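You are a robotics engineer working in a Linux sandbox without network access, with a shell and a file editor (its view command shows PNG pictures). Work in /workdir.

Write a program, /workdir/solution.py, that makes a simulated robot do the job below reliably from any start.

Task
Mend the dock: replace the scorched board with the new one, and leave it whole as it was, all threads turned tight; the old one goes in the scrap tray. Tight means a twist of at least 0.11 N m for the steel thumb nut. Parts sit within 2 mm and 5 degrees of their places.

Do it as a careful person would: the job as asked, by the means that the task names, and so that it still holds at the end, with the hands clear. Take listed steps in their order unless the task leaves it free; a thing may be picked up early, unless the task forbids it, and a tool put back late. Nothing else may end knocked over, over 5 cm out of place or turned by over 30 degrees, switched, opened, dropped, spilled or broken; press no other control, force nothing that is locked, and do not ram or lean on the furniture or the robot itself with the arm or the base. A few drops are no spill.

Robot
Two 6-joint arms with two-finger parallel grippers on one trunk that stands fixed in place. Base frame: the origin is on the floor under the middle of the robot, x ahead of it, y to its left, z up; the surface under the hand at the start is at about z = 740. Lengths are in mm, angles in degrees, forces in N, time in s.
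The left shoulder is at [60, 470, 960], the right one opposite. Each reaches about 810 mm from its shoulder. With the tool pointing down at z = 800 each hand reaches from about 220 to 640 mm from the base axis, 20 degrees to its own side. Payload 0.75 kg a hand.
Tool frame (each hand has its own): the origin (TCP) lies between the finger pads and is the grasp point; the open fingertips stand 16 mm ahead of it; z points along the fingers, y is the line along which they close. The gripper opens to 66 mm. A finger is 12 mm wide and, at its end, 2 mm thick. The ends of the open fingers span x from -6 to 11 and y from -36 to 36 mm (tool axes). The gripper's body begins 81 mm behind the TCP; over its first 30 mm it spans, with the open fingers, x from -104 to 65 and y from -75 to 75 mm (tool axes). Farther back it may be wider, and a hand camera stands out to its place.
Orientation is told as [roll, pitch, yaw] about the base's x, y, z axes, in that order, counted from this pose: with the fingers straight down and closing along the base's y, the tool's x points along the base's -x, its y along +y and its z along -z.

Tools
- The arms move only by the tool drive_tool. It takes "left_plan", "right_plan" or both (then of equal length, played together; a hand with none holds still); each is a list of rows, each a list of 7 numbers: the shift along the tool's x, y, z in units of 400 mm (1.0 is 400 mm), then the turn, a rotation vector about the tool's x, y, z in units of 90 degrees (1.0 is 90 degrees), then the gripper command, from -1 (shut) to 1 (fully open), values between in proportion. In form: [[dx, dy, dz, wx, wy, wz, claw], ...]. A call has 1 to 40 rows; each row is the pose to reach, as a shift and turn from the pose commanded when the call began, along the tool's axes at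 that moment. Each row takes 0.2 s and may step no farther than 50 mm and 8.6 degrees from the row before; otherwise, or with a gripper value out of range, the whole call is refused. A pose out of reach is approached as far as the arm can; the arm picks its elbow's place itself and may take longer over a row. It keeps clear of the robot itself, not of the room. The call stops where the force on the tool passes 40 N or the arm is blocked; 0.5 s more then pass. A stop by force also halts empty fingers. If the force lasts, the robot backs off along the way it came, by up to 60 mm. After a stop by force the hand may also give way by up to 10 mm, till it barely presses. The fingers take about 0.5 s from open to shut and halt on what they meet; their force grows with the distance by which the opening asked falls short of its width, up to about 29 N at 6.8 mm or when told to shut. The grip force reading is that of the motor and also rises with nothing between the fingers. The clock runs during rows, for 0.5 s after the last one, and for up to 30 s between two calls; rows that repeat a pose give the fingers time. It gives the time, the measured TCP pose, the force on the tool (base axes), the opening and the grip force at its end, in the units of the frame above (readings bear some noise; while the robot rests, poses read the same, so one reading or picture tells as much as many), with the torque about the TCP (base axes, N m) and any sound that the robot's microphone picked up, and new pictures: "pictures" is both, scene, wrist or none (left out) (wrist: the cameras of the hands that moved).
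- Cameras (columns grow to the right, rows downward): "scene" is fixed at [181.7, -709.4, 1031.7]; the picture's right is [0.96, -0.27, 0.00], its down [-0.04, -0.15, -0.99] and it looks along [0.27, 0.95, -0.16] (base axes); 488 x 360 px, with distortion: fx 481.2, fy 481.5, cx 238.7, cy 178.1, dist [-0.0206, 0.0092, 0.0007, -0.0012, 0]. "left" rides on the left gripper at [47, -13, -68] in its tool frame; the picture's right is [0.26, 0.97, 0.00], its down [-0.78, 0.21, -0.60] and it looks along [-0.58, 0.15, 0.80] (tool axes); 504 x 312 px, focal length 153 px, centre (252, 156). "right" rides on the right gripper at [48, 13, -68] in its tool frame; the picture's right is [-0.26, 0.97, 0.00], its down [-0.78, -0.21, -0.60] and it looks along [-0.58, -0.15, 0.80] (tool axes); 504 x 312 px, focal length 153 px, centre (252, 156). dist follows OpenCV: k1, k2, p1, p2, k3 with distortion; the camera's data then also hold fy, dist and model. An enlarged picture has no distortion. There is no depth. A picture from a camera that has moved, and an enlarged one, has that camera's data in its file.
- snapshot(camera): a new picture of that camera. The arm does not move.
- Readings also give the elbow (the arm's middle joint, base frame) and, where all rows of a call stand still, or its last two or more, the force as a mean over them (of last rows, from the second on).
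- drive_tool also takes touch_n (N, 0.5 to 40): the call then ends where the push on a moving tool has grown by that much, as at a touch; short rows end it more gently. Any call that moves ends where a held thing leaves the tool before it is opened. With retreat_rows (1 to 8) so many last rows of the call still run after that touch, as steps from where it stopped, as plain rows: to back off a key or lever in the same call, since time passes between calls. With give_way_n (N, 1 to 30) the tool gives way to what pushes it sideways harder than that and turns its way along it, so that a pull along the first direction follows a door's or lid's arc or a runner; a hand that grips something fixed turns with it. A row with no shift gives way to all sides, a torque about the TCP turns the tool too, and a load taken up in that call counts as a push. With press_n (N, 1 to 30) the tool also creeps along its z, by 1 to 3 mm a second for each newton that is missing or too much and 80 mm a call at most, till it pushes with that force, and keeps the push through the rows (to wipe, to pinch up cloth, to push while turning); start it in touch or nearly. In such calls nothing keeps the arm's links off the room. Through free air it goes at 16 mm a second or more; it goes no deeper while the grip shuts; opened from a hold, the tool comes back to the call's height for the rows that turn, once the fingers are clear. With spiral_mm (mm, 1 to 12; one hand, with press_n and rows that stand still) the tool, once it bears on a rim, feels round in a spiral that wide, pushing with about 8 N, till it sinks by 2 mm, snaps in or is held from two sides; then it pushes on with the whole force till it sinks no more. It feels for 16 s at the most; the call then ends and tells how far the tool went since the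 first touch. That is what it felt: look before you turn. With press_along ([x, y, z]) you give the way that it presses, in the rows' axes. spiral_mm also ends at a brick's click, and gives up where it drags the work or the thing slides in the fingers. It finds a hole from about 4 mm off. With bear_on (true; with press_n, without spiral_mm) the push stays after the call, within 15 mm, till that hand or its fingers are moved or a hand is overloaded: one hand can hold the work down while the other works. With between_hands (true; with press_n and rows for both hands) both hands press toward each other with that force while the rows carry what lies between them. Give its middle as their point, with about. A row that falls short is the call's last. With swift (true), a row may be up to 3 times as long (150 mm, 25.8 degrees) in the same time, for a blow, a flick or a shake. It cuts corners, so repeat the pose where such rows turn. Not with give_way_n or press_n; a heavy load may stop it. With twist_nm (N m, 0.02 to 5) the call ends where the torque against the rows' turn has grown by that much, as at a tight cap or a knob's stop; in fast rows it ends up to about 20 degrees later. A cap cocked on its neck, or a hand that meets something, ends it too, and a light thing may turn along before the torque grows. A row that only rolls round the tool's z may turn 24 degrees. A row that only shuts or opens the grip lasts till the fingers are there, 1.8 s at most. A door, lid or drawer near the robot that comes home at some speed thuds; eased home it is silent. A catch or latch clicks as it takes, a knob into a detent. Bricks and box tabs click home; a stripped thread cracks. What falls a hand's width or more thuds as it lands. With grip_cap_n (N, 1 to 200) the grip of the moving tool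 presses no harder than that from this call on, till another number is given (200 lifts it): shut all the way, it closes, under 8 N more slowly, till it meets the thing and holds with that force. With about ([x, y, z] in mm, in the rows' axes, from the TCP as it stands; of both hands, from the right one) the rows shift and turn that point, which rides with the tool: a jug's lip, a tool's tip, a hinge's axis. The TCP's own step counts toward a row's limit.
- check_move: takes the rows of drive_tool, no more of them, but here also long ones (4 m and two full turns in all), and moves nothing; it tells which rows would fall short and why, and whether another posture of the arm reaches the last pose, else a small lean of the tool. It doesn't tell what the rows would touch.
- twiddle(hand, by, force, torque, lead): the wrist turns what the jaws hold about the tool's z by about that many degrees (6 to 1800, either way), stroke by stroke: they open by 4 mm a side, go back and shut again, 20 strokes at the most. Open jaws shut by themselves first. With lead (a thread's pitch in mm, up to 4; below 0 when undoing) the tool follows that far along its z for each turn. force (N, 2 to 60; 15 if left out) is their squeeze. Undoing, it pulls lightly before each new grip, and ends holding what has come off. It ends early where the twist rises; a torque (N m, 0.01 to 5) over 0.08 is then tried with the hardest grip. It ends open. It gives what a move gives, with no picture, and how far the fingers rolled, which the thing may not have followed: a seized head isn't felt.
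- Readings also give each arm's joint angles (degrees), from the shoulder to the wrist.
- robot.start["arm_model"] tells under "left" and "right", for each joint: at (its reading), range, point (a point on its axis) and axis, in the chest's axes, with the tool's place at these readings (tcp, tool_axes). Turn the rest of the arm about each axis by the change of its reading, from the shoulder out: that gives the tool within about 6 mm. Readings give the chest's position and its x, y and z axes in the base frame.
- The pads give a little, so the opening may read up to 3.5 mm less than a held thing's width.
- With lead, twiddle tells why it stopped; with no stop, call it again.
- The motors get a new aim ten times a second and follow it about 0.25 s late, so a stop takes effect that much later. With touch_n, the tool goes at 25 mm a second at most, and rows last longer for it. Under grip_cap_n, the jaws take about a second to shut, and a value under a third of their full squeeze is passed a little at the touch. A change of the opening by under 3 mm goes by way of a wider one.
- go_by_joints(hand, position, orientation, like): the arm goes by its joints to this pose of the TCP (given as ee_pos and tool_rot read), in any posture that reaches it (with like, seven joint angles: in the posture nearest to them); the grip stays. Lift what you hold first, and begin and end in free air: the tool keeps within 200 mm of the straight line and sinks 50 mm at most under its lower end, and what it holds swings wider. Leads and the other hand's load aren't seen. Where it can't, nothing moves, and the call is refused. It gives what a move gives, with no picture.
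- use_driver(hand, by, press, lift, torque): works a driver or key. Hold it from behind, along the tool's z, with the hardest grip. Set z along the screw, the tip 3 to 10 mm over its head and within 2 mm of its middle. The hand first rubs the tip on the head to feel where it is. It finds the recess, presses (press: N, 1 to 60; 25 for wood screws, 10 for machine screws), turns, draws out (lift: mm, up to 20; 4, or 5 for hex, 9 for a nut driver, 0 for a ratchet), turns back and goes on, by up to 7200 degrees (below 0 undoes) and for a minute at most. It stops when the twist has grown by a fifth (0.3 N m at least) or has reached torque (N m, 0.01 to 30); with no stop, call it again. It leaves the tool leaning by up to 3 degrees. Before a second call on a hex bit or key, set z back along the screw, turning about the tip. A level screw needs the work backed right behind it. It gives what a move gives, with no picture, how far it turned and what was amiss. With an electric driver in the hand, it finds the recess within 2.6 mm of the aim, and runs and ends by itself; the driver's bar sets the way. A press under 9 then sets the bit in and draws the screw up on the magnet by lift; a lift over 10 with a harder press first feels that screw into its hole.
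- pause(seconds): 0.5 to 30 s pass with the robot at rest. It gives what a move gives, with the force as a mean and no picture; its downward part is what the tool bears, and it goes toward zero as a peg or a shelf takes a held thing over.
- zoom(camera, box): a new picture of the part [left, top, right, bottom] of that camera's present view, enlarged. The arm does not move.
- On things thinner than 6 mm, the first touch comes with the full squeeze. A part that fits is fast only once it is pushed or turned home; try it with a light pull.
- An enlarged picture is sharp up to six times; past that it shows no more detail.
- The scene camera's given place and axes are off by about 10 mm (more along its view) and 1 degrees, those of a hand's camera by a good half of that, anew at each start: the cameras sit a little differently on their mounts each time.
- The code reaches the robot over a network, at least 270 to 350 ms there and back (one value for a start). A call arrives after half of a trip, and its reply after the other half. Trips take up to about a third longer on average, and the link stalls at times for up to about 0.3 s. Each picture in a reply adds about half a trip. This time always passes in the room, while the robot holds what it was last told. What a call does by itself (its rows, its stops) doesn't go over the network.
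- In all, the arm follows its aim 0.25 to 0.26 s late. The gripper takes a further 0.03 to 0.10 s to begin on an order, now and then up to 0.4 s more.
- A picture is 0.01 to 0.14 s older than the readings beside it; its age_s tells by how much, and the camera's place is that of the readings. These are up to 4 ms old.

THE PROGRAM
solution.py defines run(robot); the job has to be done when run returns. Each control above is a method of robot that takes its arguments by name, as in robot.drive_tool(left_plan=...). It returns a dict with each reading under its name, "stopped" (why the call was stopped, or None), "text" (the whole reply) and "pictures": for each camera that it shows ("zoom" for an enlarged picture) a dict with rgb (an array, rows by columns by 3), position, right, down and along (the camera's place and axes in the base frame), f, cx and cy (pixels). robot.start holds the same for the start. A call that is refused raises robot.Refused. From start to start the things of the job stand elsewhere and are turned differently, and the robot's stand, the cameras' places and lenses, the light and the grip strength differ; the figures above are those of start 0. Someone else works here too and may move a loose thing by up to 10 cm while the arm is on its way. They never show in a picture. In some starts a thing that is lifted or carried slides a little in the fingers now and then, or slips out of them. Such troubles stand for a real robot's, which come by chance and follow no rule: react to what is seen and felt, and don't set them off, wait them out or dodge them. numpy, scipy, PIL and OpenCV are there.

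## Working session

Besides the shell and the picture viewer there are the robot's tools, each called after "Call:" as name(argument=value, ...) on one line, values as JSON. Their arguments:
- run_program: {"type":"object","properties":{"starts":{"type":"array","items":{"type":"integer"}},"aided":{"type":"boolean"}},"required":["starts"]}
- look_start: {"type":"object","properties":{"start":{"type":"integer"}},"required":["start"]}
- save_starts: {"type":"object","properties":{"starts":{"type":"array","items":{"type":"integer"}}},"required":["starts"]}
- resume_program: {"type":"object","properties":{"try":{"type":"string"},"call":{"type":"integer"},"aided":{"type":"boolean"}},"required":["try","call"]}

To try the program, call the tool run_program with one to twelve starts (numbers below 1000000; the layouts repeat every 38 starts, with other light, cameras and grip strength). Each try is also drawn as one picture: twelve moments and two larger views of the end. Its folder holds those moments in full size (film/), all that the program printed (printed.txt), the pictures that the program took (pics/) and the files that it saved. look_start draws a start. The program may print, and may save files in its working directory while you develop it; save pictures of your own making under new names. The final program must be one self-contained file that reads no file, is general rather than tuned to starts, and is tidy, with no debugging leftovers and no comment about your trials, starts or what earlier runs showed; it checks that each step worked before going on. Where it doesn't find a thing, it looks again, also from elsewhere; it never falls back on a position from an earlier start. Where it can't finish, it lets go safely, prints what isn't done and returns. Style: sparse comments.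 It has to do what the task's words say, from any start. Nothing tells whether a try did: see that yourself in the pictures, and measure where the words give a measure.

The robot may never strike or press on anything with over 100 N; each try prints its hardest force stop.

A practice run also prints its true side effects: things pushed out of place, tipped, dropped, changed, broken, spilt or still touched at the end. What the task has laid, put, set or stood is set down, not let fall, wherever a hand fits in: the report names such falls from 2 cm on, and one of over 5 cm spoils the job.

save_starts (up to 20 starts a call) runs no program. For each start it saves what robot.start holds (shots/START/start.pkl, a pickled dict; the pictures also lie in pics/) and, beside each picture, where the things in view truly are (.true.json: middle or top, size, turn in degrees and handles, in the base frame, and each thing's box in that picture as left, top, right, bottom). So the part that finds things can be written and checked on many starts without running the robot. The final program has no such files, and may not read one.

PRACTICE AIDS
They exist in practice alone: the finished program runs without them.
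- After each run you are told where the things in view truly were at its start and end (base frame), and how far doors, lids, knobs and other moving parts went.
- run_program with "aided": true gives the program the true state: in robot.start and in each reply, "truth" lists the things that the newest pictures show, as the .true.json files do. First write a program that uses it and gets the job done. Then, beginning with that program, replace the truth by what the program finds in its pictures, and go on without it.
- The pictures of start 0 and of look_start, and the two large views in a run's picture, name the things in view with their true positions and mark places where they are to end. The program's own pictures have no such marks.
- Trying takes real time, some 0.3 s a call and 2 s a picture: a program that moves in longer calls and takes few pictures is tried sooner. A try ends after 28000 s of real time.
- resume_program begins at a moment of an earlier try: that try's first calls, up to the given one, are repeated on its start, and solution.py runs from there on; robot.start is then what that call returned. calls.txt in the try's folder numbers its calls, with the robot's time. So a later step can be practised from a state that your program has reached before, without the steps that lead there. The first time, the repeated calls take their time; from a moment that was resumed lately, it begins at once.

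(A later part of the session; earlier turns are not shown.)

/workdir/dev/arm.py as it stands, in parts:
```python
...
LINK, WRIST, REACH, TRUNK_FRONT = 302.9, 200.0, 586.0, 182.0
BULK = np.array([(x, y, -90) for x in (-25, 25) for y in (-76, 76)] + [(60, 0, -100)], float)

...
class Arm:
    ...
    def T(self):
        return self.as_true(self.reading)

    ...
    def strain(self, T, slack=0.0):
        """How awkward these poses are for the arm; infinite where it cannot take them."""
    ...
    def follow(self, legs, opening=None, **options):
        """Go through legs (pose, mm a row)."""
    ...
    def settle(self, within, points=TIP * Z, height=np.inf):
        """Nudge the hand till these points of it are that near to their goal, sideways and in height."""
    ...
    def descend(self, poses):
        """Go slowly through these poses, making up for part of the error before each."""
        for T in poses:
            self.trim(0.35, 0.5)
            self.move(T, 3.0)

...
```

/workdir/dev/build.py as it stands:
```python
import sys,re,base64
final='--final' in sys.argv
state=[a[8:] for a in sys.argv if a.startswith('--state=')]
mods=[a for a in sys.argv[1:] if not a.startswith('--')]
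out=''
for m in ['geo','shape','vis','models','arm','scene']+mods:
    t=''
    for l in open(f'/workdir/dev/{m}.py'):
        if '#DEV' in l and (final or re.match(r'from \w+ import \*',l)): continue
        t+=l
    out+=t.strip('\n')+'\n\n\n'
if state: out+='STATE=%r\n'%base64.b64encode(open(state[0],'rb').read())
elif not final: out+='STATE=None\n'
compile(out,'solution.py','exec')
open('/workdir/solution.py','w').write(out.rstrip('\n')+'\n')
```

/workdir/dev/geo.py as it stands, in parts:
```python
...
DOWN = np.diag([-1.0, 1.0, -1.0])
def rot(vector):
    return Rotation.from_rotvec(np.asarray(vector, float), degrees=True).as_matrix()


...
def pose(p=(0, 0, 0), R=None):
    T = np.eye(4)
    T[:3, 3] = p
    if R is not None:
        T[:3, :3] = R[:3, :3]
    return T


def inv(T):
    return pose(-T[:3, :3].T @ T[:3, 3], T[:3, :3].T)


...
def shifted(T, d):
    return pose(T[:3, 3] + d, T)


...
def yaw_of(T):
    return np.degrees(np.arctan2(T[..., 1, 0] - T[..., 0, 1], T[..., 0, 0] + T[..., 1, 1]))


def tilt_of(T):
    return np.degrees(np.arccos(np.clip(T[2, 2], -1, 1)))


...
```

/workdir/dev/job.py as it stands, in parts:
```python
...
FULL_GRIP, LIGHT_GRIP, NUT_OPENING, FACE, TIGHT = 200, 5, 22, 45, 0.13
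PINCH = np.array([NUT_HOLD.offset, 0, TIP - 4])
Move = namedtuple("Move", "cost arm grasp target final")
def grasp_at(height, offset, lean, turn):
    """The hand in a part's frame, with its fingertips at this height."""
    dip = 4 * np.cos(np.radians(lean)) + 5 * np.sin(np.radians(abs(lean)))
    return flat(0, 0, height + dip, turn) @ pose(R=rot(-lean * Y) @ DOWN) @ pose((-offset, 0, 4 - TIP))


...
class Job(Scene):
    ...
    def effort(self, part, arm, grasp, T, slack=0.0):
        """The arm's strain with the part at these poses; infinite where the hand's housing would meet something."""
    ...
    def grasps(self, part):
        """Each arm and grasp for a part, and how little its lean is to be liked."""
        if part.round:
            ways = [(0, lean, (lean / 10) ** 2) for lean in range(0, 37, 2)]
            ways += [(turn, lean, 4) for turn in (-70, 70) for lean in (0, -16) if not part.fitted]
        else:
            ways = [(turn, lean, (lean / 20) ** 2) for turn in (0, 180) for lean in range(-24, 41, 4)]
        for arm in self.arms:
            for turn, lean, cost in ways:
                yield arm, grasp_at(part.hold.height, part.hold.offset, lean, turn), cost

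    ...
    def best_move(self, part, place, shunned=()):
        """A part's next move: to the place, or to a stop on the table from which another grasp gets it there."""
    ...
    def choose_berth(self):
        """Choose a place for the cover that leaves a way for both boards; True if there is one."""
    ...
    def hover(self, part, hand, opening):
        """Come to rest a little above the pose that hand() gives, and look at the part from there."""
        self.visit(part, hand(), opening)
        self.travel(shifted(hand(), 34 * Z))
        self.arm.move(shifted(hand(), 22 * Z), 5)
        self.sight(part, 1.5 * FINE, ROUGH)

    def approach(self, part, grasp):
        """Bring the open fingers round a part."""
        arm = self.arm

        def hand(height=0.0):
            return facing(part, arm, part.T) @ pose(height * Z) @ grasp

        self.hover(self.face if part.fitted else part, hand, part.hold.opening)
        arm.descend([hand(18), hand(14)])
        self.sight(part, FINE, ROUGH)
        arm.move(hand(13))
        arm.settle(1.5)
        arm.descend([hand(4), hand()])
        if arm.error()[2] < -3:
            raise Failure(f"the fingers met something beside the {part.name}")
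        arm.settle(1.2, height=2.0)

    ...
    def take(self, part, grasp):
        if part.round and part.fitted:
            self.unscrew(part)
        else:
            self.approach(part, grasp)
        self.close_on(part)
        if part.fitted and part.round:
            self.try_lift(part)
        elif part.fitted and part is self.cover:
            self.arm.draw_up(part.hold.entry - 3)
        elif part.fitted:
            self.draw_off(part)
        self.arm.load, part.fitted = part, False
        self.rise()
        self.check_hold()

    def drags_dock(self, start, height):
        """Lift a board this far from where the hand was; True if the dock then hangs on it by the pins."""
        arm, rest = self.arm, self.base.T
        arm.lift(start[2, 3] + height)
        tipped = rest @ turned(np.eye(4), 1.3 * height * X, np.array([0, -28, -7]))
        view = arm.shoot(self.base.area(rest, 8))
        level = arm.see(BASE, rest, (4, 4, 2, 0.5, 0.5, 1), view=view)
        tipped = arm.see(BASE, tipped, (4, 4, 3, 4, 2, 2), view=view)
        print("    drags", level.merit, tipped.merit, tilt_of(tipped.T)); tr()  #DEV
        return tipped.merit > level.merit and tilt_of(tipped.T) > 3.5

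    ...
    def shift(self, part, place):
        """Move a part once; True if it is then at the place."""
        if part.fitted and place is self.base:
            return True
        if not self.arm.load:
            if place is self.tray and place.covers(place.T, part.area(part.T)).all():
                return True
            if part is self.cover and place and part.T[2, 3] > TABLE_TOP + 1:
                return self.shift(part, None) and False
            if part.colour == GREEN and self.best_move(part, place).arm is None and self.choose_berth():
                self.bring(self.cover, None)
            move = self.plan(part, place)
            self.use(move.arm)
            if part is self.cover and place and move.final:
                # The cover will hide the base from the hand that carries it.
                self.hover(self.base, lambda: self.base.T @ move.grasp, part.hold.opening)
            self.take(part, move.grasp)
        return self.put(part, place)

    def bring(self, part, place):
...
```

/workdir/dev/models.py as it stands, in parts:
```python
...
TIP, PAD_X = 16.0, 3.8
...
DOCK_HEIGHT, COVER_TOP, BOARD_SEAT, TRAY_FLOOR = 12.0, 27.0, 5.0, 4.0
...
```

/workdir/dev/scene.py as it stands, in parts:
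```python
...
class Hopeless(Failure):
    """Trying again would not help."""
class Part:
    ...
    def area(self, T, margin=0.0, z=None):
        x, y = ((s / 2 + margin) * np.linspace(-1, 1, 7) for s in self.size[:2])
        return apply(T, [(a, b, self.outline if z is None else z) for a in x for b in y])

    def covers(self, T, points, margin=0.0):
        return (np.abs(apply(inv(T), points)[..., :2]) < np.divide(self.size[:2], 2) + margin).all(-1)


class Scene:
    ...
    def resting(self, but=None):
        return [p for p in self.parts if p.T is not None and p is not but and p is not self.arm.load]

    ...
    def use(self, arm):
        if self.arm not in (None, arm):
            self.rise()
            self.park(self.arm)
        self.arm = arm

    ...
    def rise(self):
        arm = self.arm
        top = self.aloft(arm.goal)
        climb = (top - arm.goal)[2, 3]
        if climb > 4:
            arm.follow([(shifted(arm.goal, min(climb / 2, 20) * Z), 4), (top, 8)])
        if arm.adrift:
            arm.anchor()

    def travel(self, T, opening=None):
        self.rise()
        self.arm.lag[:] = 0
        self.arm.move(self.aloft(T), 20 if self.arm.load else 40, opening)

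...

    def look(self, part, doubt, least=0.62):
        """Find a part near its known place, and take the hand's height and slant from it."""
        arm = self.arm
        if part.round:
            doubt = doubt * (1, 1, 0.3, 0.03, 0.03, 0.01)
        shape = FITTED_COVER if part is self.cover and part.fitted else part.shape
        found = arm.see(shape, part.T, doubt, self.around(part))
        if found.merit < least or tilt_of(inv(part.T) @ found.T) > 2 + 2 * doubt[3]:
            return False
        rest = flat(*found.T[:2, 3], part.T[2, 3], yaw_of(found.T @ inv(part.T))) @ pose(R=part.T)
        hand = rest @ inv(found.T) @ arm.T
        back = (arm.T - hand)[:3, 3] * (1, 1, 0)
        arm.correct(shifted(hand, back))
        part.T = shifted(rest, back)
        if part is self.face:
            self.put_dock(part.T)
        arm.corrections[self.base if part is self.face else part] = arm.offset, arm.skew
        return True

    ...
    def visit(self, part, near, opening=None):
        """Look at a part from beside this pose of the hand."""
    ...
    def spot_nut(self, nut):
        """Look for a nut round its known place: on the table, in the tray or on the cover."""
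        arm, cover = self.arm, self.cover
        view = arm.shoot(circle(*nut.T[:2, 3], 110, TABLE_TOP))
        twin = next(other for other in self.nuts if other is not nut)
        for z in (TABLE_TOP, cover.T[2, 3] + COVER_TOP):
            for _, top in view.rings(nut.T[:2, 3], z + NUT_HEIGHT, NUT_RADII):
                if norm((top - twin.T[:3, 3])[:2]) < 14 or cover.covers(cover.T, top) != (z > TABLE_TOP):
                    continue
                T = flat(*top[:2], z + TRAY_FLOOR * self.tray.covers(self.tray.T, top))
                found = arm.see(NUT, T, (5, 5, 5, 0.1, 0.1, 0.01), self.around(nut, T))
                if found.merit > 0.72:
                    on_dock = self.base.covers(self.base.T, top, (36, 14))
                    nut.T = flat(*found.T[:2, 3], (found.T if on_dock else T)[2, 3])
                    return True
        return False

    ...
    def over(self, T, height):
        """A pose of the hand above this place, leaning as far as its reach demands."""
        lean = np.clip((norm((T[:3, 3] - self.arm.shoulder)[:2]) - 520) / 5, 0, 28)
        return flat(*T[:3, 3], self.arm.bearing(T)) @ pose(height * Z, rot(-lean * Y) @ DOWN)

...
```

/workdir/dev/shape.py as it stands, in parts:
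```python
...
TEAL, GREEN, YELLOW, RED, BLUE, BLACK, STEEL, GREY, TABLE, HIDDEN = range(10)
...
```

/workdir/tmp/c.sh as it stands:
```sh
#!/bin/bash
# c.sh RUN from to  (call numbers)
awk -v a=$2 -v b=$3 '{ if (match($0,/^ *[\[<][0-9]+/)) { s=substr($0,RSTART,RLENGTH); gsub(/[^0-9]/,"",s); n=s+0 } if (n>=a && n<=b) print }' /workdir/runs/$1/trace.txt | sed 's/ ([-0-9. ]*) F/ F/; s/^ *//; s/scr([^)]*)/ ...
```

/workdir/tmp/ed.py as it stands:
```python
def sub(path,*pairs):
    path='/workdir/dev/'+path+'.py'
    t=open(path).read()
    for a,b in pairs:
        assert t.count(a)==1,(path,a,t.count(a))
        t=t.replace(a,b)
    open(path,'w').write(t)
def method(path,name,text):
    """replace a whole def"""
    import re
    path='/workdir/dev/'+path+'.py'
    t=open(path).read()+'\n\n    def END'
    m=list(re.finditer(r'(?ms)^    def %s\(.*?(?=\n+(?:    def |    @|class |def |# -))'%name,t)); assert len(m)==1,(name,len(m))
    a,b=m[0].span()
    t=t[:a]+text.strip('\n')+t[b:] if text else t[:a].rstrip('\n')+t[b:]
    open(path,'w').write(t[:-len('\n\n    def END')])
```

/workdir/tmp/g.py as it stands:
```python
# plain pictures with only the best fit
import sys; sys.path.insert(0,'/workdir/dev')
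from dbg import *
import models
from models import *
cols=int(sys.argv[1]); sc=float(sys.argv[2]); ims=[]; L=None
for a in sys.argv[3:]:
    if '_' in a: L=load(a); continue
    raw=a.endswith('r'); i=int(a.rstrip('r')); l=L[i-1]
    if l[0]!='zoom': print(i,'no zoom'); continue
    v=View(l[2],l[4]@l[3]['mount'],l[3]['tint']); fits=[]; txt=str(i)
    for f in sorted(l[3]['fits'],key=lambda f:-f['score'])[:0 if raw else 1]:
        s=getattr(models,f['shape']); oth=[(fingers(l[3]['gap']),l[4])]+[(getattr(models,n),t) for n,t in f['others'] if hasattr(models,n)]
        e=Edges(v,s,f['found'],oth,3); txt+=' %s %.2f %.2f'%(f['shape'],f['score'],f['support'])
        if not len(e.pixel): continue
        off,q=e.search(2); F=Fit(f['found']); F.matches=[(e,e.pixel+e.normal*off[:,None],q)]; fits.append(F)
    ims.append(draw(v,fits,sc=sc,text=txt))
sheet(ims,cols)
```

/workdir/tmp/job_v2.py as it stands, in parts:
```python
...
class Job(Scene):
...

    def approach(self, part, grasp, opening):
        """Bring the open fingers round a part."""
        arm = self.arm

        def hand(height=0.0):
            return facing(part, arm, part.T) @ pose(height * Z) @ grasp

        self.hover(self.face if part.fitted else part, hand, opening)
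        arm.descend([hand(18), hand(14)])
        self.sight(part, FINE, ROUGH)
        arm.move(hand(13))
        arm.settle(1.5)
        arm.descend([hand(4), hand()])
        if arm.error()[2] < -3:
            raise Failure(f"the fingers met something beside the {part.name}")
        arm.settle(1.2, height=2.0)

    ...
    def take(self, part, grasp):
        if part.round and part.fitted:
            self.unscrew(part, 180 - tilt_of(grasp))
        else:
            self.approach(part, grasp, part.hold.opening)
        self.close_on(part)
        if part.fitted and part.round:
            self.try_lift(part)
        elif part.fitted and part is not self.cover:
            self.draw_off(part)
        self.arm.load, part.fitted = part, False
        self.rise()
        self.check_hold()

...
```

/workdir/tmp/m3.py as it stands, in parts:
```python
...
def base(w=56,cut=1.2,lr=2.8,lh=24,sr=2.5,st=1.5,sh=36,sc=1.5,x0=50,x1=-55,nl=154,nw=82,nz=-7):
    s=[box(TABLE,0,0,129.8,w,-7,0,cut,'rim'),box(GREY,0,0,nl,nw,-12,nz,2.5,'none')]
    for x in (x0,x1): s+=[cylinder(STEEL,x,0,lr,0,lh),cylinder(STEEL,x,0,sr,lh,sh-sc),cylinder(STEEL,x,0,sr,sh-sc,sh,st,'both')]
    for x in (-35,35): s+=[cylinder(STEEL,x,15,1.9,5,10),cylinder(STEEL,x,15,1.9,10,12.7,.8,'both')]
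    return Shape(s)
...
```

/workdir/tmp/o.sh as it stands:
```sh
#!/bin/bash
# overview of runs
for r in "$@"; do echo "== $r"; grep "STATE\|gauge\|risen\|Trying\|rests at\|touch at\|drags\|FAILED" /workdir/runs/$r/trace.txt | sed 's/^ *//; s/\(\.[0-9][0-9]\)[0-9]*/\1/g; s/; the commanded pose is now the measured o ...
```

View /workdir/tmp/a.png

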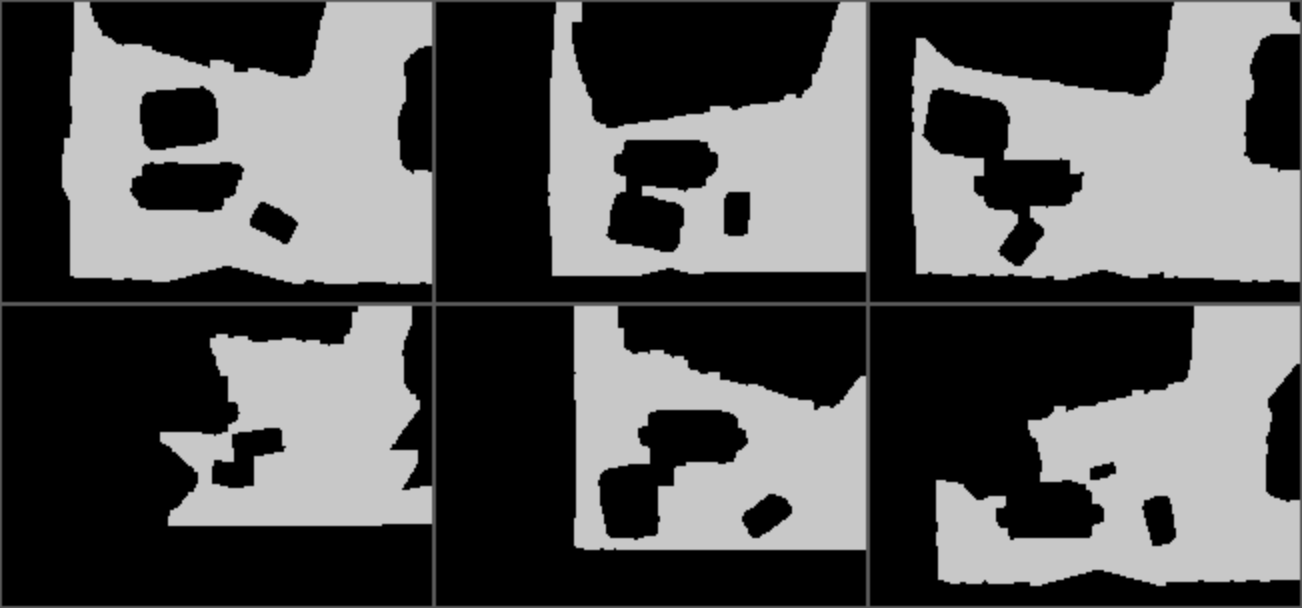

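```bash
cd /workdir/tmp; python3 - <<'E'
from ed import *
sub('job',
('''            ways += [(turn, lean, 4) for turn in (-70, 70) for lean in (0, -16) if not part.fitted]
''','''            ways += [(turn, lean, 4 - lean / 8) for turn in (-70, 70) for lean in (0, -16, -28) if not part.fitted]
'''),
('''    def approach(self, part, grasp):
        """Bring the open fingers round a part."""
''','''    def approach(self, part, grasp, opening):
        """Bring the fingers down beside a part."""
'''),
('self.hover(self.face if part.fitted else part, hand, part.hold.opening)','self.hover(self.face if part.fitted else part, hand, opening)'),
('            self.approach(part, grasp)\n','            self.approach(part, grasp, part.hold.opening)\n'),
('''    def drags_dock(self''','''    def nudge(self, part):
        """Push a part away from the trunk with shut fingers, till the open hand has room at it."""
        away = part.T[:3, 1] * np.sign(part.T[0, 1])
        push = away * (ROOMY - part.T[0, 3]) / max(away[0], 0.5)
        tips = part.T[:3, 3] + (part.hold.height + 2) * Z - (part.hold.gap / 2 + 15) * away
        grasp = inv(part.T) @ pose(tips, rot(30 * Y) @ DOWN) @ pose((-PAD_X, 0, -TIP))
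        arm = min(self.arms, key=lambda arm: arm.strain(part.T @ grasp, 8))
        blocked = any(other.covers(other.T, part.area(shifted(part.T, push)), 8).any() for other in (self.base, self.tray))
        if blocked or np.isinf(arm.strain(part.T @ grasp, 8)):
            raise Hopeless(f"the {part.name} lies too near the trunk")
        self.use(arm)
        self.approach(part, grasp, 2)
        arm.follow([(shifted(arm.goal, push + 7 * away), 3), (shifted(arm.goal, push), 3)])
        part.T = shifted(part.T, push)
        self.visit(part, self.over(part.T, 90), part.hold.opening)

    def drags_dock(self'''),
('''            if part.colour == GREEN and self.best_move(part, place).arm is None and self.choose_berth():
                self.bring(self.cover, None)
''','''            if not part.round and self.best_move(part, place).arm is None:
                if part.T[0, 3] < ROOMY - 10:
                    return self.nudge(part)
                if part.colour == GREEN and self.choose_berth():
                    self.bring(self.cover, None)
'''),
('PINCH = np.array','ROOMY = TRUNK_FRONT + 92\nPINCH = np.array'))
E
cd ../dev; python3 build.py devlib job devrun --state=../runs/053_start162/state_453.pkl
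```

```text
(no output)
```

Call:
resume_program(try="053_start162", call=453, aided=true)

```text
start 162: the program ran to its end; ended at 780 s after 90 calls; force stops 0; side effects: none; picture: runs/054_start162/film.png
truly, at the start (base frame, mm): new board middle [310.0, -87.0, 748.0], turned -117.0 degrees; dock cover middle [380.0, 95.0, 768.0], turned -90.0 degrees; steel thumb nut middle [380.0, 150.0, 784.0], turned -90.0 degrees; steel thumb nut middle [380.0, 45.0, 784.0], turned -90.0 degrees; scrap tray top [513.0, 102.0, 744.0], turned -84.0 degrees; dock base middle [380.0, 95.0, 766.0], turned -90.0 degrees; scrap tray middle [513.0, 102.0, 750.0], turned -84.0 degrees
truly, at the end (base frame, mm): new board middle [380.0, 96.0, 765.0], turned -90.0 degrees; dock cover middle [230.0, 138.0, 756.0], turned -90.0 degrees; steel thumb nut middle [276.0, 16.0, 745.0], turned -64.0 degrees; steel thumb nut middle [358.0, 256.0, 745.0], turned -36.0 degrees; scorched board middle [516.0, 101.0, 752.0], turned -84.0 degrees; scrap tray top [513.0, 102.0, 744.0], turned -84.0 degrees; middle frame middle [490.0, -430.0, 751.0], turned -92.0 degrees; dock base middle [380.0, 95.0, 766.0], turned -90.0 degrees; back shell middle [495.0, -650.0, 763.0], turned -90.0 degrees; screen unit middle [620.0, -440.0, 746.0], turned -88.0 degrees; scrap tray middle [513.0, 102.0, 750.0], turned -84.0 degrees
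Trying again: the cover was not where it had been.
Trying again: the cover was not where it had been.
Trying again: the cover was not where it had been.
Trying again: the cover was not where it had been.
Trying again: the cover was not where it had been.
Trying again: the cover was not where it had been.
Trying again: the cover was not where it had been.
Trying again: the cover was not where it had been.
FAILED put the cover back too many tries with the cover failed
```

```bash
cd /workdir; tmp/o.sh 054_start162; tmp/c.sh 054_start162 453 485 170
```

```text
== 054_start162
Trying again: the cover was not where it had been.| S464:7 t676.0
Trying again: the cover was not where it had been.| S475:7 t690.1
Trying again: the cover was not where it had been.| S486:7 t704.1
Trying again: the cover was not where it had been.| S497:7 t718.2
Trying again: the cover was not where it had been.| S508:7 t732.2
Trying again: the cover was not where it had been.| S519:7 t746.1
Trying again: the cover was not where it had been.| S530:7 t760.0
Trying again: the cover was not where it had been.| S541:7 t774.4
FAILED put the cover back too many tries with the cover failed|
[454] 665.7 l (294.3 136.3 826.2) e(1.7 -0.8 0.1) F(-4.1 4.0 -0.5) Tz 0.03 q7 36.4 gap 1.6
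<455> COVER 1.00 0.99 at (229.4 131.8 743.8) -89.9 tilt 1.7 moved (-2.3 -5.6 3.8) (-1.6 -0.4 -0.4)
[456] 668.0 l (192.9 131.0 817.6) e(3.4 -3.5 1.6) F(3.6 -4.7 -2.1) Tz -0.09 q7 38.8 gap 1.6
[457] 670.3 l (191.1 132.7 778.1) e(1.6 -1.8 2.0) F(1.0 -1.6 2.1) Tz -0.05 q7 35.4 gap 1.6
<458> COVER 0.00 0.00 at (228.7 134.6 740.0) -89.9 tilt 0.0 moved (0.0 0.0 0.0) (0.0 0.0 0.0)
<459> COVER 0.00 0.00 at (228.7 134.6 740.0) -89.9 tilt 0.0 moved (0.0 0.0 0.0) (0.0 0.0 0.0)
[460] 673.7 l (190.0 134.3 816.2) e(0.5 -0.2 0.2) F(0.1 -0.4 -3.7) Tz 0.08 q7 38.7 gap 1.6
[462] 676.0 l (268.8 133.3 864.7) e(0.2 -1.2 0.7) F(2.5 -3.0 -2.3) Tz 0.03 q7 -7.3 gap 1.6
<464> COVER 0.57 0.56 at (236.4 143.1 737.4) 89.8 tilt 6.7 moved (6.5 0.9 -2.6) (-6.3 2.2 -0.2)
<464> COVER 0.95 0.93 at (230.2 141.7 734.7) -89.8 tilt 1.9 moved (0.3 -0.5 -5.3) (1.4 -1.3 0.3)
Trying again: the cover was not where it had been.
TRUE new(380 96 765;-90,0) cov(230 138 756;-90,0) ste(276 16 745;-64,0) ste(358 256 745;-36,0) bas(380 95 766;-90,0) 
STATE 464 7 676.0
TRUE new(380 96 765;-90,0) cov(230 138 756;-90,0) ste(276 16 745;-64,0) ste(358 256 745;-36,0) bas(380 95 766;-90,0) 
[465] 679.8 l (293.6 141.7 824.8) e(2.6 0.2 -1.4) F(-3.9 3.6 -0.7) Tz 0.0 q7 34.7 gap 1.6
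<466> COVER 0.99 0.99 at (229.1 134.4 739.9) -89.9 tilt 0.1 moved (-1.0 -7.3 -0.1) (-0.1 -0.1 -0.1)
[467] 681.9 l (193.2 130.2 816.5) e(3.4 -4.2 0.5) F(3.8 -4.8 -2.3) Tz -0.08 q7 38.7 gap 1.6
[468] 684.3 l (191.3 132.5 777.5) e(1.6 -1.9 1.4) F(0.7 -1.1 2.1) Tz -0.08 q7 35.8 gap 1.6
<469> COVER 0.00 0.00 at (228.9 134.5 740.0) -89.9 tilt 0.0 moved (0.0 0.0 0.0) (0.0 0.0 0.0)
<470> COVER 0.00 0.00 at (228.9 134.5 740.0) -89.9 tilt 0.0 moved (0.0 0.0 0.0) (0.0 0.0 0.0)
[471] 687.7 l (189.4 134.2 815.6) e(-0.4 -0.2 -0.4) F(-0.2 -0.3 -4.0) Tz 0.06 q7 38.7 gap 1.6
[473] 690.1 l (269.7 134.1 862.2) e(0.7 -0.4 -1.8) F(1.8 -2.3 -1.5) Tz 0.01 q7 -8.1 gap 1.6
<475> COVER 0.56 0.52 at (236.1 143.5 737.4) 89.7 tilt 6.7 moved (6.6 0.7 -2.6) (-6.2 2.6 -0.0)
<475> COVER 0.94 0.92 at (230.0 142.0 734.8) -89.8 tilt 1.9 moved (0.4 -0.7 -5.2) (1.4 -1.3 0.5)
Trying again: the cover was not where it had been.
TRUE new(380 96 765;-90,0) cov(230 138 756;-90,0) ste(276 16 745;-64,0) ste(358 256 745;-36,0) bas(380 95 766;-90,0) 
STATE 475 7 690.1
TRUE new(380 96 765;-90,0) cov(230 138 756;-90,0) ste(276 16 745;-64,0) ste(358 256 745;-36,0) bas(380 95 766;-90,0) 
[476] 693.7 l (292.8 142.4 825.8) e(1.9 0.6 -0.4) F(-4.4 3.4 0.4) Tz 0.03 q7 34.4 gap 1.6
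<477> COVER 0.99 0.99 at (228.8 134.2 739.8) -89.8 tilt 0.1 moved (-1.3 -7.8 -0.2) (0.1 0.0 -0.1)
[478] 696.0 l (191.3 131.7 816.5) e(1.6 -2.2 0.5) F(3.7 -4.6 -1.0) Tz -0.04 q7 38.9 gap 1.6
[479] 698.4 l (191.2 131.3 778.4) e(1.5 -2.6 2.3) F(1.1 -1.2 2.3) Tz -0.09 q7 35.7 gap 1.6
<480> COVER 0.00 0.00 at (228.8 134.0 740.0) -89.8 tilt 0.0 moved (0.0 0.0 0.0) (0.0 0.0 0.0)
<481> COVER 0.00 0.00 at (228.8 134.0 740.0) -89.8 tilt 0.0 moved (0.0 0.0 0.0) (0.0 0.0 0.0)
[482] 701.7 l (189.6 132.6 816.4) e(-0.1 -1.3 0.4) F(-0.2 -0.5 -4.3) Tz 0.12 q7 38.9 gap 1.6
[484] 704.1 l (268.8 132.3 865.1) e(-0.0 -1.7 1.1) F(2.2 -3.8 -2.2) Tz 0.02 q7 -7.4 gap 1.6
```

```bash
cd /workdir/tmp; python3 - <<'E'
from ed import *
method('job','nudge','''
    def nudge(self, part):
        """Push a part away from the trunk with shut fingers, till the open hand has room at it."""
        away = part.T[:3, 1] * np.sign(part.T[0, 1])
        push = away * (ROOMY - part.T[0, 3]) / max(away[0], 0.5)
        tips = part.T[:3, 3] + (part.hold.height + 3) * Z - (part.hold.gap / 2 + 17) * away
        hand = pose(tips, rot(30 * Y) @ DOWN) @ pose((-PAD_X, 0, -TIP))
        arm = min(self.arms, key=lambda arm: arm.strain(hand, 8))
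        blocked = any(other.covers(other.T, part.area(shifted(part.T, push)), 8).any() for other in (self.base, self.tray))
        if blocked or np.isinf(arm.strain(hand, 8)):
            raise Hopeless(f"the {part.name} lies too near the trunk")
        self.use(arm)
        behind = inv(part.T) @ hand
        self.visit(part, hand, 66)
        hand = part.T @ behind
        self.travel(hand, 2)
        arm.descend([shifted(hand, height * Z) for height in (25, 10, 0)])
        arm.settle(3.0, height=2.0)
        arm.follow([(shifted(hand, push + 8 * away), 3), (shifted(hand, push), 3)])
        part.T = shifted(part.T, push)
        self.visit(part, self.over(part.T, 90), part.hold.opening)
''')
E
cd ../dev; python3 build.py devlib job devrun --state=../runs/053_start162/state_453.pkl;  python3 ../tmp/g.py 3 1 048_start160 323 048_start171 189 048_start178 504 053_start1000 189 053_start159 480 053_start163 324 489 053_start166 499 048_start160 370
```

```text
(no output)
```

Call:
resume_program(try="053_start162", call=453, aided=true)

```text
start 162: the program ran to its end; ended at 695 s after 25 calls; force stops 0; side effects: none; picture: runs/055_start162/film.png
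truly, at the start (base frame, mm): new board middle [310.0, -87.0, 748.0], turned -117.0 degrees; dock cover middle [380.0, 95.0, 768.0], turned -90.0 degrees; steel thumb nut middle [380.0, 150.0, 784.0], turned -90.0 degrees; steel thumb nut middle [380.0, 45.0, 784.0], turned -90.0 degrees; scrap tray top [513.0, 102.0, 744.0], turned -84.0 degrees; dock base middle [380.0, 95.0, 766.0], turned -90.0 degrees; scrap tray middle [513.0, 102.0, 750.0], turned -84.0 degrees
truly, at the end (base frame, mm): new board middle [380.0, 96.0, 765.0], turned -90.0 degrees; dock cover middle [230.0, 138.0, 756.0], turned -90.0 degrees; steel thumb nut middle [276.0, 16.0, 745.0], turned -64.0 degrees; steel thumb nut middle [358.0, 256.0, 745.0], turned -36.0 degrees; scorched board middle [516.0, 101.0, 752.0], turned -84.0 degrees; scrap tray top [513.0, 102.0, 744.0], turned -84.0 degrees; middle frame middle [490.0, -430.0, 751.0], turned -92.0 degrees; dock base middle [380.0, 95.0, 766.0], turned -90.0 degrees; back shell middle [495.0, -650.0, 763.0], turned -90.0 degrees; screen unit middle [620.0, -440.0, 746.0], turned -88.0 degrees; scrap tray middle [513.0, 102.0, 750.0], turned -84.0 degrees
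Trying again: the left arm fell short (None).
Trying again: the left arm fell short (None).
Trying again: the left arm fell short (None).
Trying again: the left arm fell short (None).
Trying again: the left arm fell short (None).
Trying again: the left arm fell short (None).
Trying again: the left arm fell short (None).
Trying again: the left arm fell short (None).
FAILED put the cover back too many tries with the cover failed
```

```bash
cd /workdir; tmp/o.sh 055_start162; tmp/c.sh 055_start162 453 470 170
```

```text
== 055_start162
Trying again: the left arm fell short (None).| S454:7 t665.3
Trying again: the left arm fell short (None).| S457:7 t668.8
Trying again: the left arm fell short (None).| S460:7 t672.3
Trying again: the left arm fell short (None).| S463:7 t675.8
Trying again: the left arm fell short (None).| S466:7 t679.4
Trying again: the left arm fell short (None).| S469:7 t682.9
Trying again: the left arm fell short (None).| S472:7 t686.4
Trying again: the left arm fell short (None).| S475:7 t689.8
FAILED put the cover back too many tries with the cover failed|
[454] 665.3 l (191.6 132.5 823.6) e(21.0 15.3 -2.6) F(-2.6 3.5 0.7) Tz 0.0 q7 27.9 gap 65.6 left hand out of reach, approached as far as the arm can: row 6 (row 6: the ar
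Trying again: the left arm fell short (None).
TRUE new(380 96 765;-90,0) cov(230 138 756;-90,0) ste(276 16 745;-64,0) ste(358 256 745;-36,0) sco(516 101 752;-84,0) bas(380 95 766;-90,0) 
STATE 454 7 665.3
TRUE new(380 96 765;-90,0) cov(230 138 756;-90,0) ste(276 16 745;-64,0) ste(358 256 745;-36,0) sco(516 101 752;-84,0) bas(380 95 766;-90,0) 
[455] 666.5 l (191.5 131.9 823.7) e(-0.0 -0.5 0.1) F(-2.3 3.2 -0.3) Tz 0.01 q7 27.9 gap 65.9
[456] 667.6 l (191.7 131.8 823.9) e(0.2 -0.1 0.2) F(0.6 -2.2 -0.5) Tz -0.06 q7 27.9 gap 65.9
[457] 668.8 l (189.6 129.5 825.0) e(19.0 12.4 -1.1) F(-2.6 4.0 0.4) Tz 0.03 q7 31.3 gap 65.9 left hand out of reach, approached as far as the arm can: row 1 (row 1: the a
Trying again: the left arm fell short (None).
TRUE new(380 96 765;-90,0) cov(230 138 756;-90,0) ste(276 16 745;-64,0) ste(358 256 745;-36,0) sco(516 101 752;-84,0) bas(380 95 766;-90,0) 
STATE 457 7 668.8
TRUE new(380 96 765;-90,0) cov(230 138 756;-90,0) ste(276 16 745;-64,0) ste(358 256 745;-36,0) sco(516 101 752;-84,0) bas(380 95 766;-90,0) 
[458] 670.0 l (189.6 129.1 825.2) e(-0.0 -0.4 0.2) F(-2.6 4.4 -0.1) Tz 0.01 q7 31.3 gap 65.9
[459] 671.0 l (189.8 129.0 825.4) e(0.2 -0.1 0.2) F(0.3 -0.4 -0.5) Tz -0.04 q7 31.3 gap 65.9
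[460] 672.3 l (186.7 126.6 826.6) e(16.1 9.5 0.5) F(-1.3 5.5 -0.3) Tz 0.01 q7 35.8 gap 65.6 left hand out of reach, approached as far as the arm can: row 1 (row 1: the ar
Trying again: the left arm fell short (None).
TRUE new(380 96 765;-90,0) cov(230 138 756;-90,0) ste(276 16 745;-64,0) ste(358 256 745;-36,0) sco(516 101 752;-84,0) bas(380 95 766;-90,0) 
STATE 460 7 672.3
TRUE new(380 96 765;-90,0) cov(230 138 756;-90,0) ste(276 16 745;-64,0) ste(358 256 745;-36,0) sco(516 101 752;-84,0) bas(380 95 766;-90,0) 
[461] 673.5 l (186.7 126.3 826.8) e(-0.0 -0.3 0.1) F(-1.5 5.2 1.1) Tz 0.02 q7 35.8 gap 65.6
[462] 674.5 l (186.9 125.8 826.9) e(0.2 -0.5 0.2) F(0.0 -0.9 -0.5) Tz -0.08 q7 35.7 gap 65.9
[463] 675.8 l (184.8 123.6 827.4) e(14.3 6.5 1.2) F(-0.9 5.1 0.7) Tz 0.05 q7 38.9 gap 65.6 left hand out of reach, approached as far as the arm can: row 1 (row 1: the arm
Trying again: the left arm fell short (None).
TRUE new(380 96 765;-90,0) cov(230 138 756;-90,0) ste(276 16 745;-64,0) ste(358 256 745;-36,0) sco(516 101 752;-84,0) bas(380 95 766;-90,0) 
STATE 463 7 675.8
TRUE new(380 96 765;-90,0) cov(230 138 756;-90,0) ste(276 16 745;-64,0) ste(358 256 745;-36,0) sco(516 101 752;-84,0) bas(380 95 766;-90,0) 
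[464] 677.0 l (184.8 123.5 827.3) e(-0.0 -0.1 -0.1) F(-1.3 4.4 1.0) Tz 0.03 q7 38.9 gap 65.6
[465] 678.1 l (184.9 123.5 827.5) e(0.1 -0.1 0.2) F(1.0 -0.2 -0.2) Tz -0.01 q7 39.0 gap 65.9
[466] 679.4 l (184.1 122.5 827.8) e(13.6 5.4 1.7) F(-1.4 5.3 0.2) Tz 0.06 q7 40.4 gap 65.6 left hand out of reach, approached as far as the arm can: row 1 (row 1: the arm
Trying again: the left arm fell short (None).
TRUE new(380 96 765;-90,0) cov(230 138 756;-90,0) ste(276 16 745;-64,0) ste(358 256 745;-36,0) sco(516 101 752;-84,0) bas(380 95 766;-90,0) 
STATE 466 7 679.4
TRUE new(380 96 765;-90,0) cov(230 138 756;-90,0) ste(276 16 745;-64,0) ste(358 256 745;-36,0) sco(516 101 752;-84,0) bas(380 95 766;-90,0) 
[467] 680.7 l (184.0 122.2 827.9) e(-0.1 -0.3 0.1) F(0.4 3.4 1.0) Tz 0.03 q7 40.5 gap 65.6
[468] 681.7 l (184.0 122.0 828.0) e(0.0 -0.2 0.1) F(0.4 -1.3 0.1) Tz -0.05 q7 40.6 gap 65.9
[469] 682.9 l (183.5 121.7 828.6) e(13.0 4.6 2.4) F(-0.6 4.7 0.5) Tz 0.04 q7 41.6 gap 65.6 left hand out of reach, approached as far as the arm can: row 1 (row 1: the arm
Trying again: the left arm fell short (None).
TRUE new(380 96 765;-90,0) cov(230 138 756;-90,0) ste(276 16 745;-64,0) ste(358 256 745;-36,0) sco(516 101 752;-84,0) bas(380 95 766;-90,0) 
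STATE 469 7 682.9
TRUE new(380 96 765;-90,0) cov(230 138 756;-90,0) ste(276 16 745;-64,0) ste(358 256 745;-36,0) sco(516 101 752;-84,0) bas(380 95 766;-90,0) 
[470] 684.1 l (183.5 121.8 828.6) e(-0.0 0.0 0.0) F(-0.7 3.2 1.2) Tz 0.07 q7 41.6 gap 65.6
```

View /workdir/tmp/a.png

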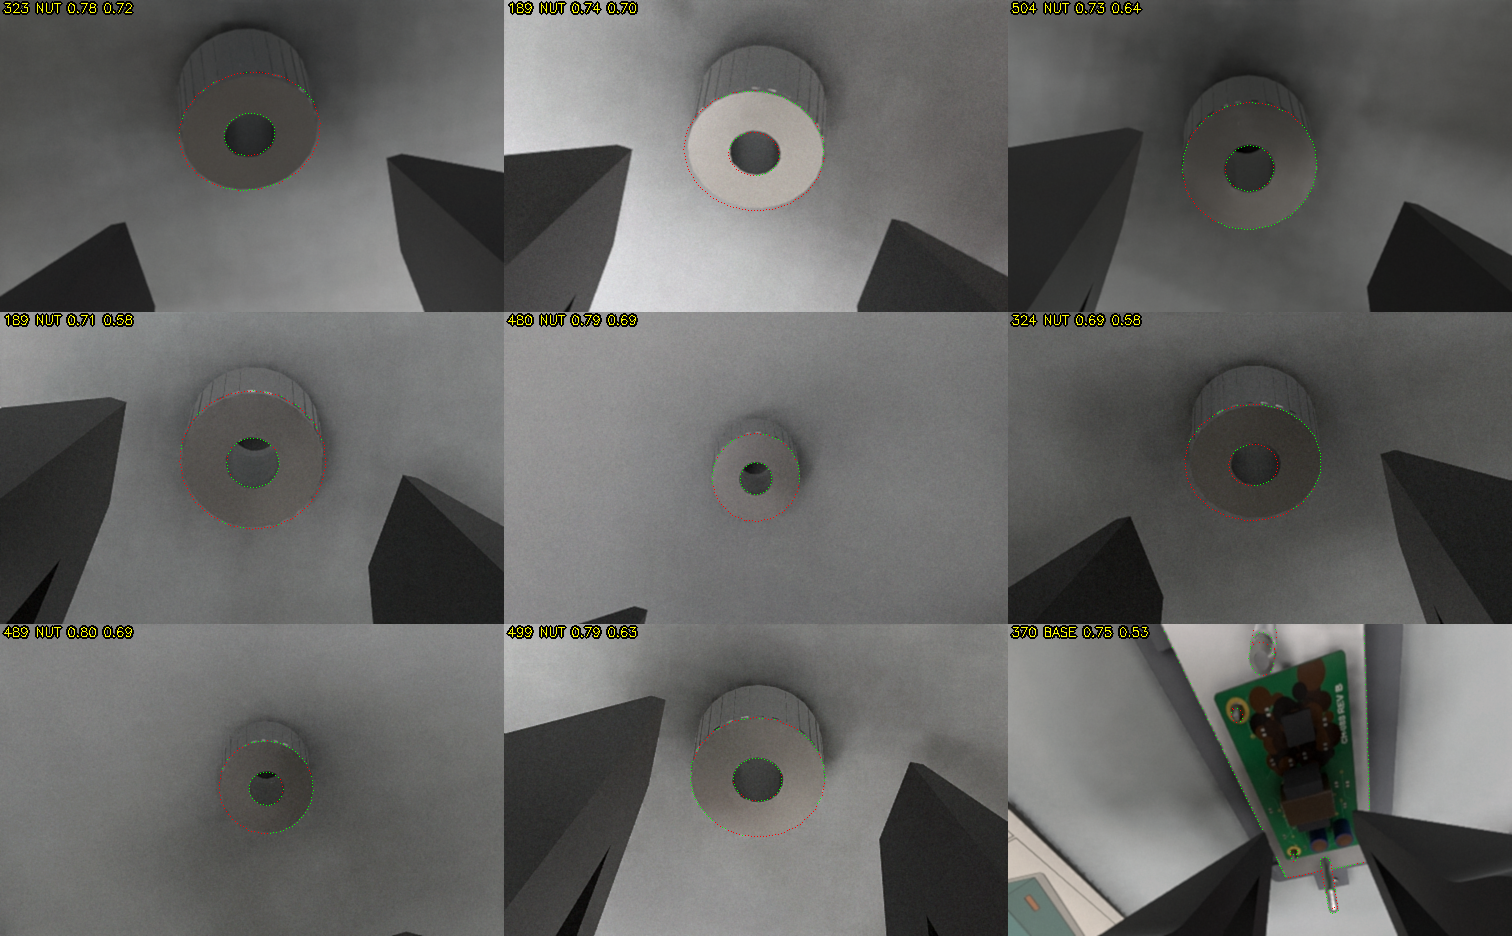

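```bash
cd /workdir/tmp; python3 - <<'E'
from ed import *
method('job','nudge','''
    def nudge(self, part):
        """Slide a part away from the trunk till the open hand has room at it, with shut fingers in its frame or behind its coil."""
        away = part.T[:3, 1] * np.sign(part.T[0, 1])
        there = shifted(part.T, away * (ROOMY - part.T[0, 3]) / max(away[0], 0.5))
        behind, height = (3, COVER_TOP - 1) if part is self.cover else (26, 6)
        hooks = [shifted(grasp_at(height, PAD_X, lean, -yaw_of(part.T)), -behind * np.sign(part.T[0, 1]) * Y)
                 for lean in range(-8, -37, -4)]
        ways = [(self.effort(part, arm, hook, np.array([part.T, there]), 3).sum() - tilt_of(hook) / 10, arm, hook)
                for arm in self.arms for hook in hooks]
        cost, arm, hook = min(ways, key=lambda way: way[0])
        if np.isinf(cost) or any(other.covers(other.T, part.area(there), 8).any() for other in (self.base, self.tray)):
            raise Hopeless(f"the {part.name} lies too near the trunk")
        push = (there - part.T)[:3, 3]
        self.use(arm)
        self.visit(part, part.T @ hook, 66)
        hand = part.T @ hook
        self.travel(hand, 2)
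        arm.descend([shifted(hand, height * Z) for height in (25, 14, 9)])
        arm.follow([(hand, 2), (shifted(hand, push + 6 * away), 3), (shifted(hand, push + 3 * Z), 3)])
        part.T = shifted(part.T, push)
        self.visit(part, self.over(part.T, 90), part.hold.opening)
''')
sub('job',('''    def approach(self, part, grasp, opening):
        """Bring the fingers down beside a part."""
''','''    def approach(self, part, grasp):
        """Bring the open fingers round a part."""
'''),('self.hover(self.face if part.fitted else part, hand, opening)','self.hover(self.face if part.fitted else part, hand, part.hold.opening)'),
('            self.approach(part, grasp, part.hold.opening)\n','            self.approach(part, grasp)\n'))
sub('arm',('+ [(60, 0, -100)], float)','+ [(60, 0, -100), (60, 0, -74)], float)'))
sub('scene',('''    def look(self, part, doubt, least=0.62):''','''    def look(self, part, doubt):'''),
('''        arm = self.arm
        if part.round:
            doubt = doubt * (1, 1, 0.3, 0.03, 0.03, 0.01)
''','''        arm, least = self.arm, 0.62
        if part.round:
            doubt, least = doubt * (1, 1, 0.3, 0.03, 0.03, 0.01), 0.5
'''),
('''                if found.merit > 0.72:
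                    on_dock = self.base.covers(self.base.T, top, (36, 14))
''','''                on_dock = self.base.covers(self.base.T, top, (36, 14))
                alone = not on_dock and not any(other.covers(other.T, top, 8) for other in self.resting(nut))
                if found.merit > (0.55 if alone else 0.72):
'''))
E
cd ../dev; python3 build.py devlib job devrun --state=../runs/053_start162/state_453.pkl
```

```text
(no output)
```

Call:
resume_program(try="053_start162", call=453, aided=true)

```text
start 162: the program ran to its end; ended at 1176 s after 335 calls; force stops 0; side effects: none; picture: runs/056_start162/film.png
truly, at the start (base frame, mm): new board middle [310.0, -87.0, 748.0], turned -117.0 degrees; dock cover middle [380.0, 95.0, 768.0], turned -90.0 degrees; steel thumb nut middle [380.0, 150.0, 784.0], turned -90.0 degrees; steel thumb nut middle [380.0, 45.0, 784.0], turned -90.0 degrees; scrap tray top [513.0, 102.0, 744.0], turned -84.0 degrees; dock base middle [380.0, 95.0, 766.0], turned -90.0 degrees; scrap tray middle [513.0, 102.0, 750.0], turned -84.0 degrees
truly, at the end (base frame, mm): new board middle [380.0, 96.0, 765.0], turned -91.0 degrees; dock cover middle [379.0, 94.0, 768.0], turned -91.0 degrees; steel thumb nut middle [381.0, 150.0, 784.0], turned -75.0 degrees; steel thumb nut middle [379.0, 45.0, 784.0], turned -86.0 degrees; scorched board middle [516.0, 101.0, 752.0], turned -84.0 degrees; scrap tray top [513.0, 102.0, 744.0], turned -84.0 degrees; middle frame middle [490.0, -430.0, 751.0], turned -92.0 degrees; dock base middle [380.0, 95.0, 766.0], turned -91.0 degrees; back shell middle [495.0, -650.0, 763.0], turned -90.0 degrees; screen unit middle [620.0, -440.0, 746.0],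 turned -88.0 degrees; scrap tray middle [513.0, 102.0, 750.0], turned -84.0 degrees
A thumb nut is down and has borne 0.21 N m.
A thumb nut is down and has borne 0.21 N m.
```

```bash
cd /workdir; tmp/o.sh 056_start162; tmp/c.sh 056_start162 453 470 170
```

```text
== 056_start162
rests at [[0.6,0.5,0.6],[0.0,0.5,0.9]]| S502:8 t733.7
rests at [[0.4,0.6,0.0]]|gauge 5.8 of 4.8|gauge 0.6 of 0.0|gauge 0.8 of 0.0| S643:9 t952.3
rests at [[0.0,0.0,-0.1]]|gauge 4.8 of 4.8|gauge -0.2 of 0.0|gauge 0.3 of 0.0| S786:10 t1170.7

[454] 665.2 l (253.1 135.7 825.4) e(1.2 -1.7 1.2) F(-3.3 3.3 0.3) Tz -0.03 q7 49.4 gap 65.9
<455> COVER 0.97 0.94 at (229.1 135.8 740.4) -89.7 tilt 0.5 moved (-2.6 -1.6 0.4) (-0.4 -0.3 -0.1)
[456] 666.8 l (231.3 134.3 818.2) e(2.5 -2.2 2.2) F(3.0 -5.4 -2.1) Tz -0.06 q7 51.2 gap 1.6
[457] 669.4 l (229.6 135.3 792.0) e(0.7 -1.2 0.8) F(0.0 -1.0 2.2) Tz -0.04 q7 50.8 gap 1.6
[458] 671.0 l (229.3 135.0 780.6) e(0.4 -1.5 0.4) F(0.2 -1.8 2.5) Tz -0.02 q7 50.4 gap 1.6
[459] 672.2 l (228.7 136.3 774.7) e(-0.2 -0.2 -0.5) F(1.2 -1.4 2.7) Tz -0.05 q7 50.1 gap 1.6
[460] 678.0 l (271.9 132.5 772.4) e(0.7 -4.3 3.2) F(3.7 -4.8 0.0) Tz 0.01 q7 45.8 gap 1.6
[461] 680.6 l (270.1 136.5 813.7) e(-1.1 -0.3 -2.3) F(-0.5 0.3 -3.9) Tz 0.02 q7 47.6 gap 1.6
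[462] 682.1 l (251.5 134.1 825.5) e(0.5 -2.8 1.5) F(2.3 -5.1 -0.2) Tz 0.02 q7 0.4 gap 65.9
<463> COVER 1.00 0.99 at (273.0 134.9 738.5) -88.9 tilt 0.6 moved (2.1 -2.0 -1.5) (0.6 0.3 0.8)
plan cover left cost 1.3 lean 0 [381.02  96.25 752.  ] -90 True
[464] 684.8 l (381.8 113.8 815.5) e(0.7 1.4 -0.5) F(-4.2 4.2 0.2) Tz 0.05 q7 -43.1 gap 65.9
<465> BASE 0.89 0.84 at (380.2 96.1 752.0) -89.7 tilt 0.4 moved (-0.8 -0.1 -0.0) (-0.1 0.4 -0.0)
[466] 686.5 l (380.0 92.7 815.0) e(-0.8 0.2 -1.0) F(-3.4 4.6 0.2) Tz -0.03 q7 -42.1 gap 65.9
[467] 688.6 l (381.7 91.0 788.9) e(0.9 -1.5 0.9) F(1.2 -0.5 1.5) Tz -0.04 q7 -42.0 gap 65.9
<468> BASE 0.86 0.62 at (381.4 96.6 751.9) -89.6 tilt 0.2 moved (0.7 0.4 -0.1) (0.1 -0.1 0.0)
[469] 691.2 l (380.4 90.7 814.8) e(-0.3 -1.7 -1.2) F(0.8 1.1 -3.5) Tz -0.02 q7 -41.9 gap 65.9
[470] 693.4 l (276.1 147.3 826.4) e(2.4 -2.8 2.4) F(2.9 -5.0 -2.2) Tz -0.05 q7 -35.0 gap 65.9
```

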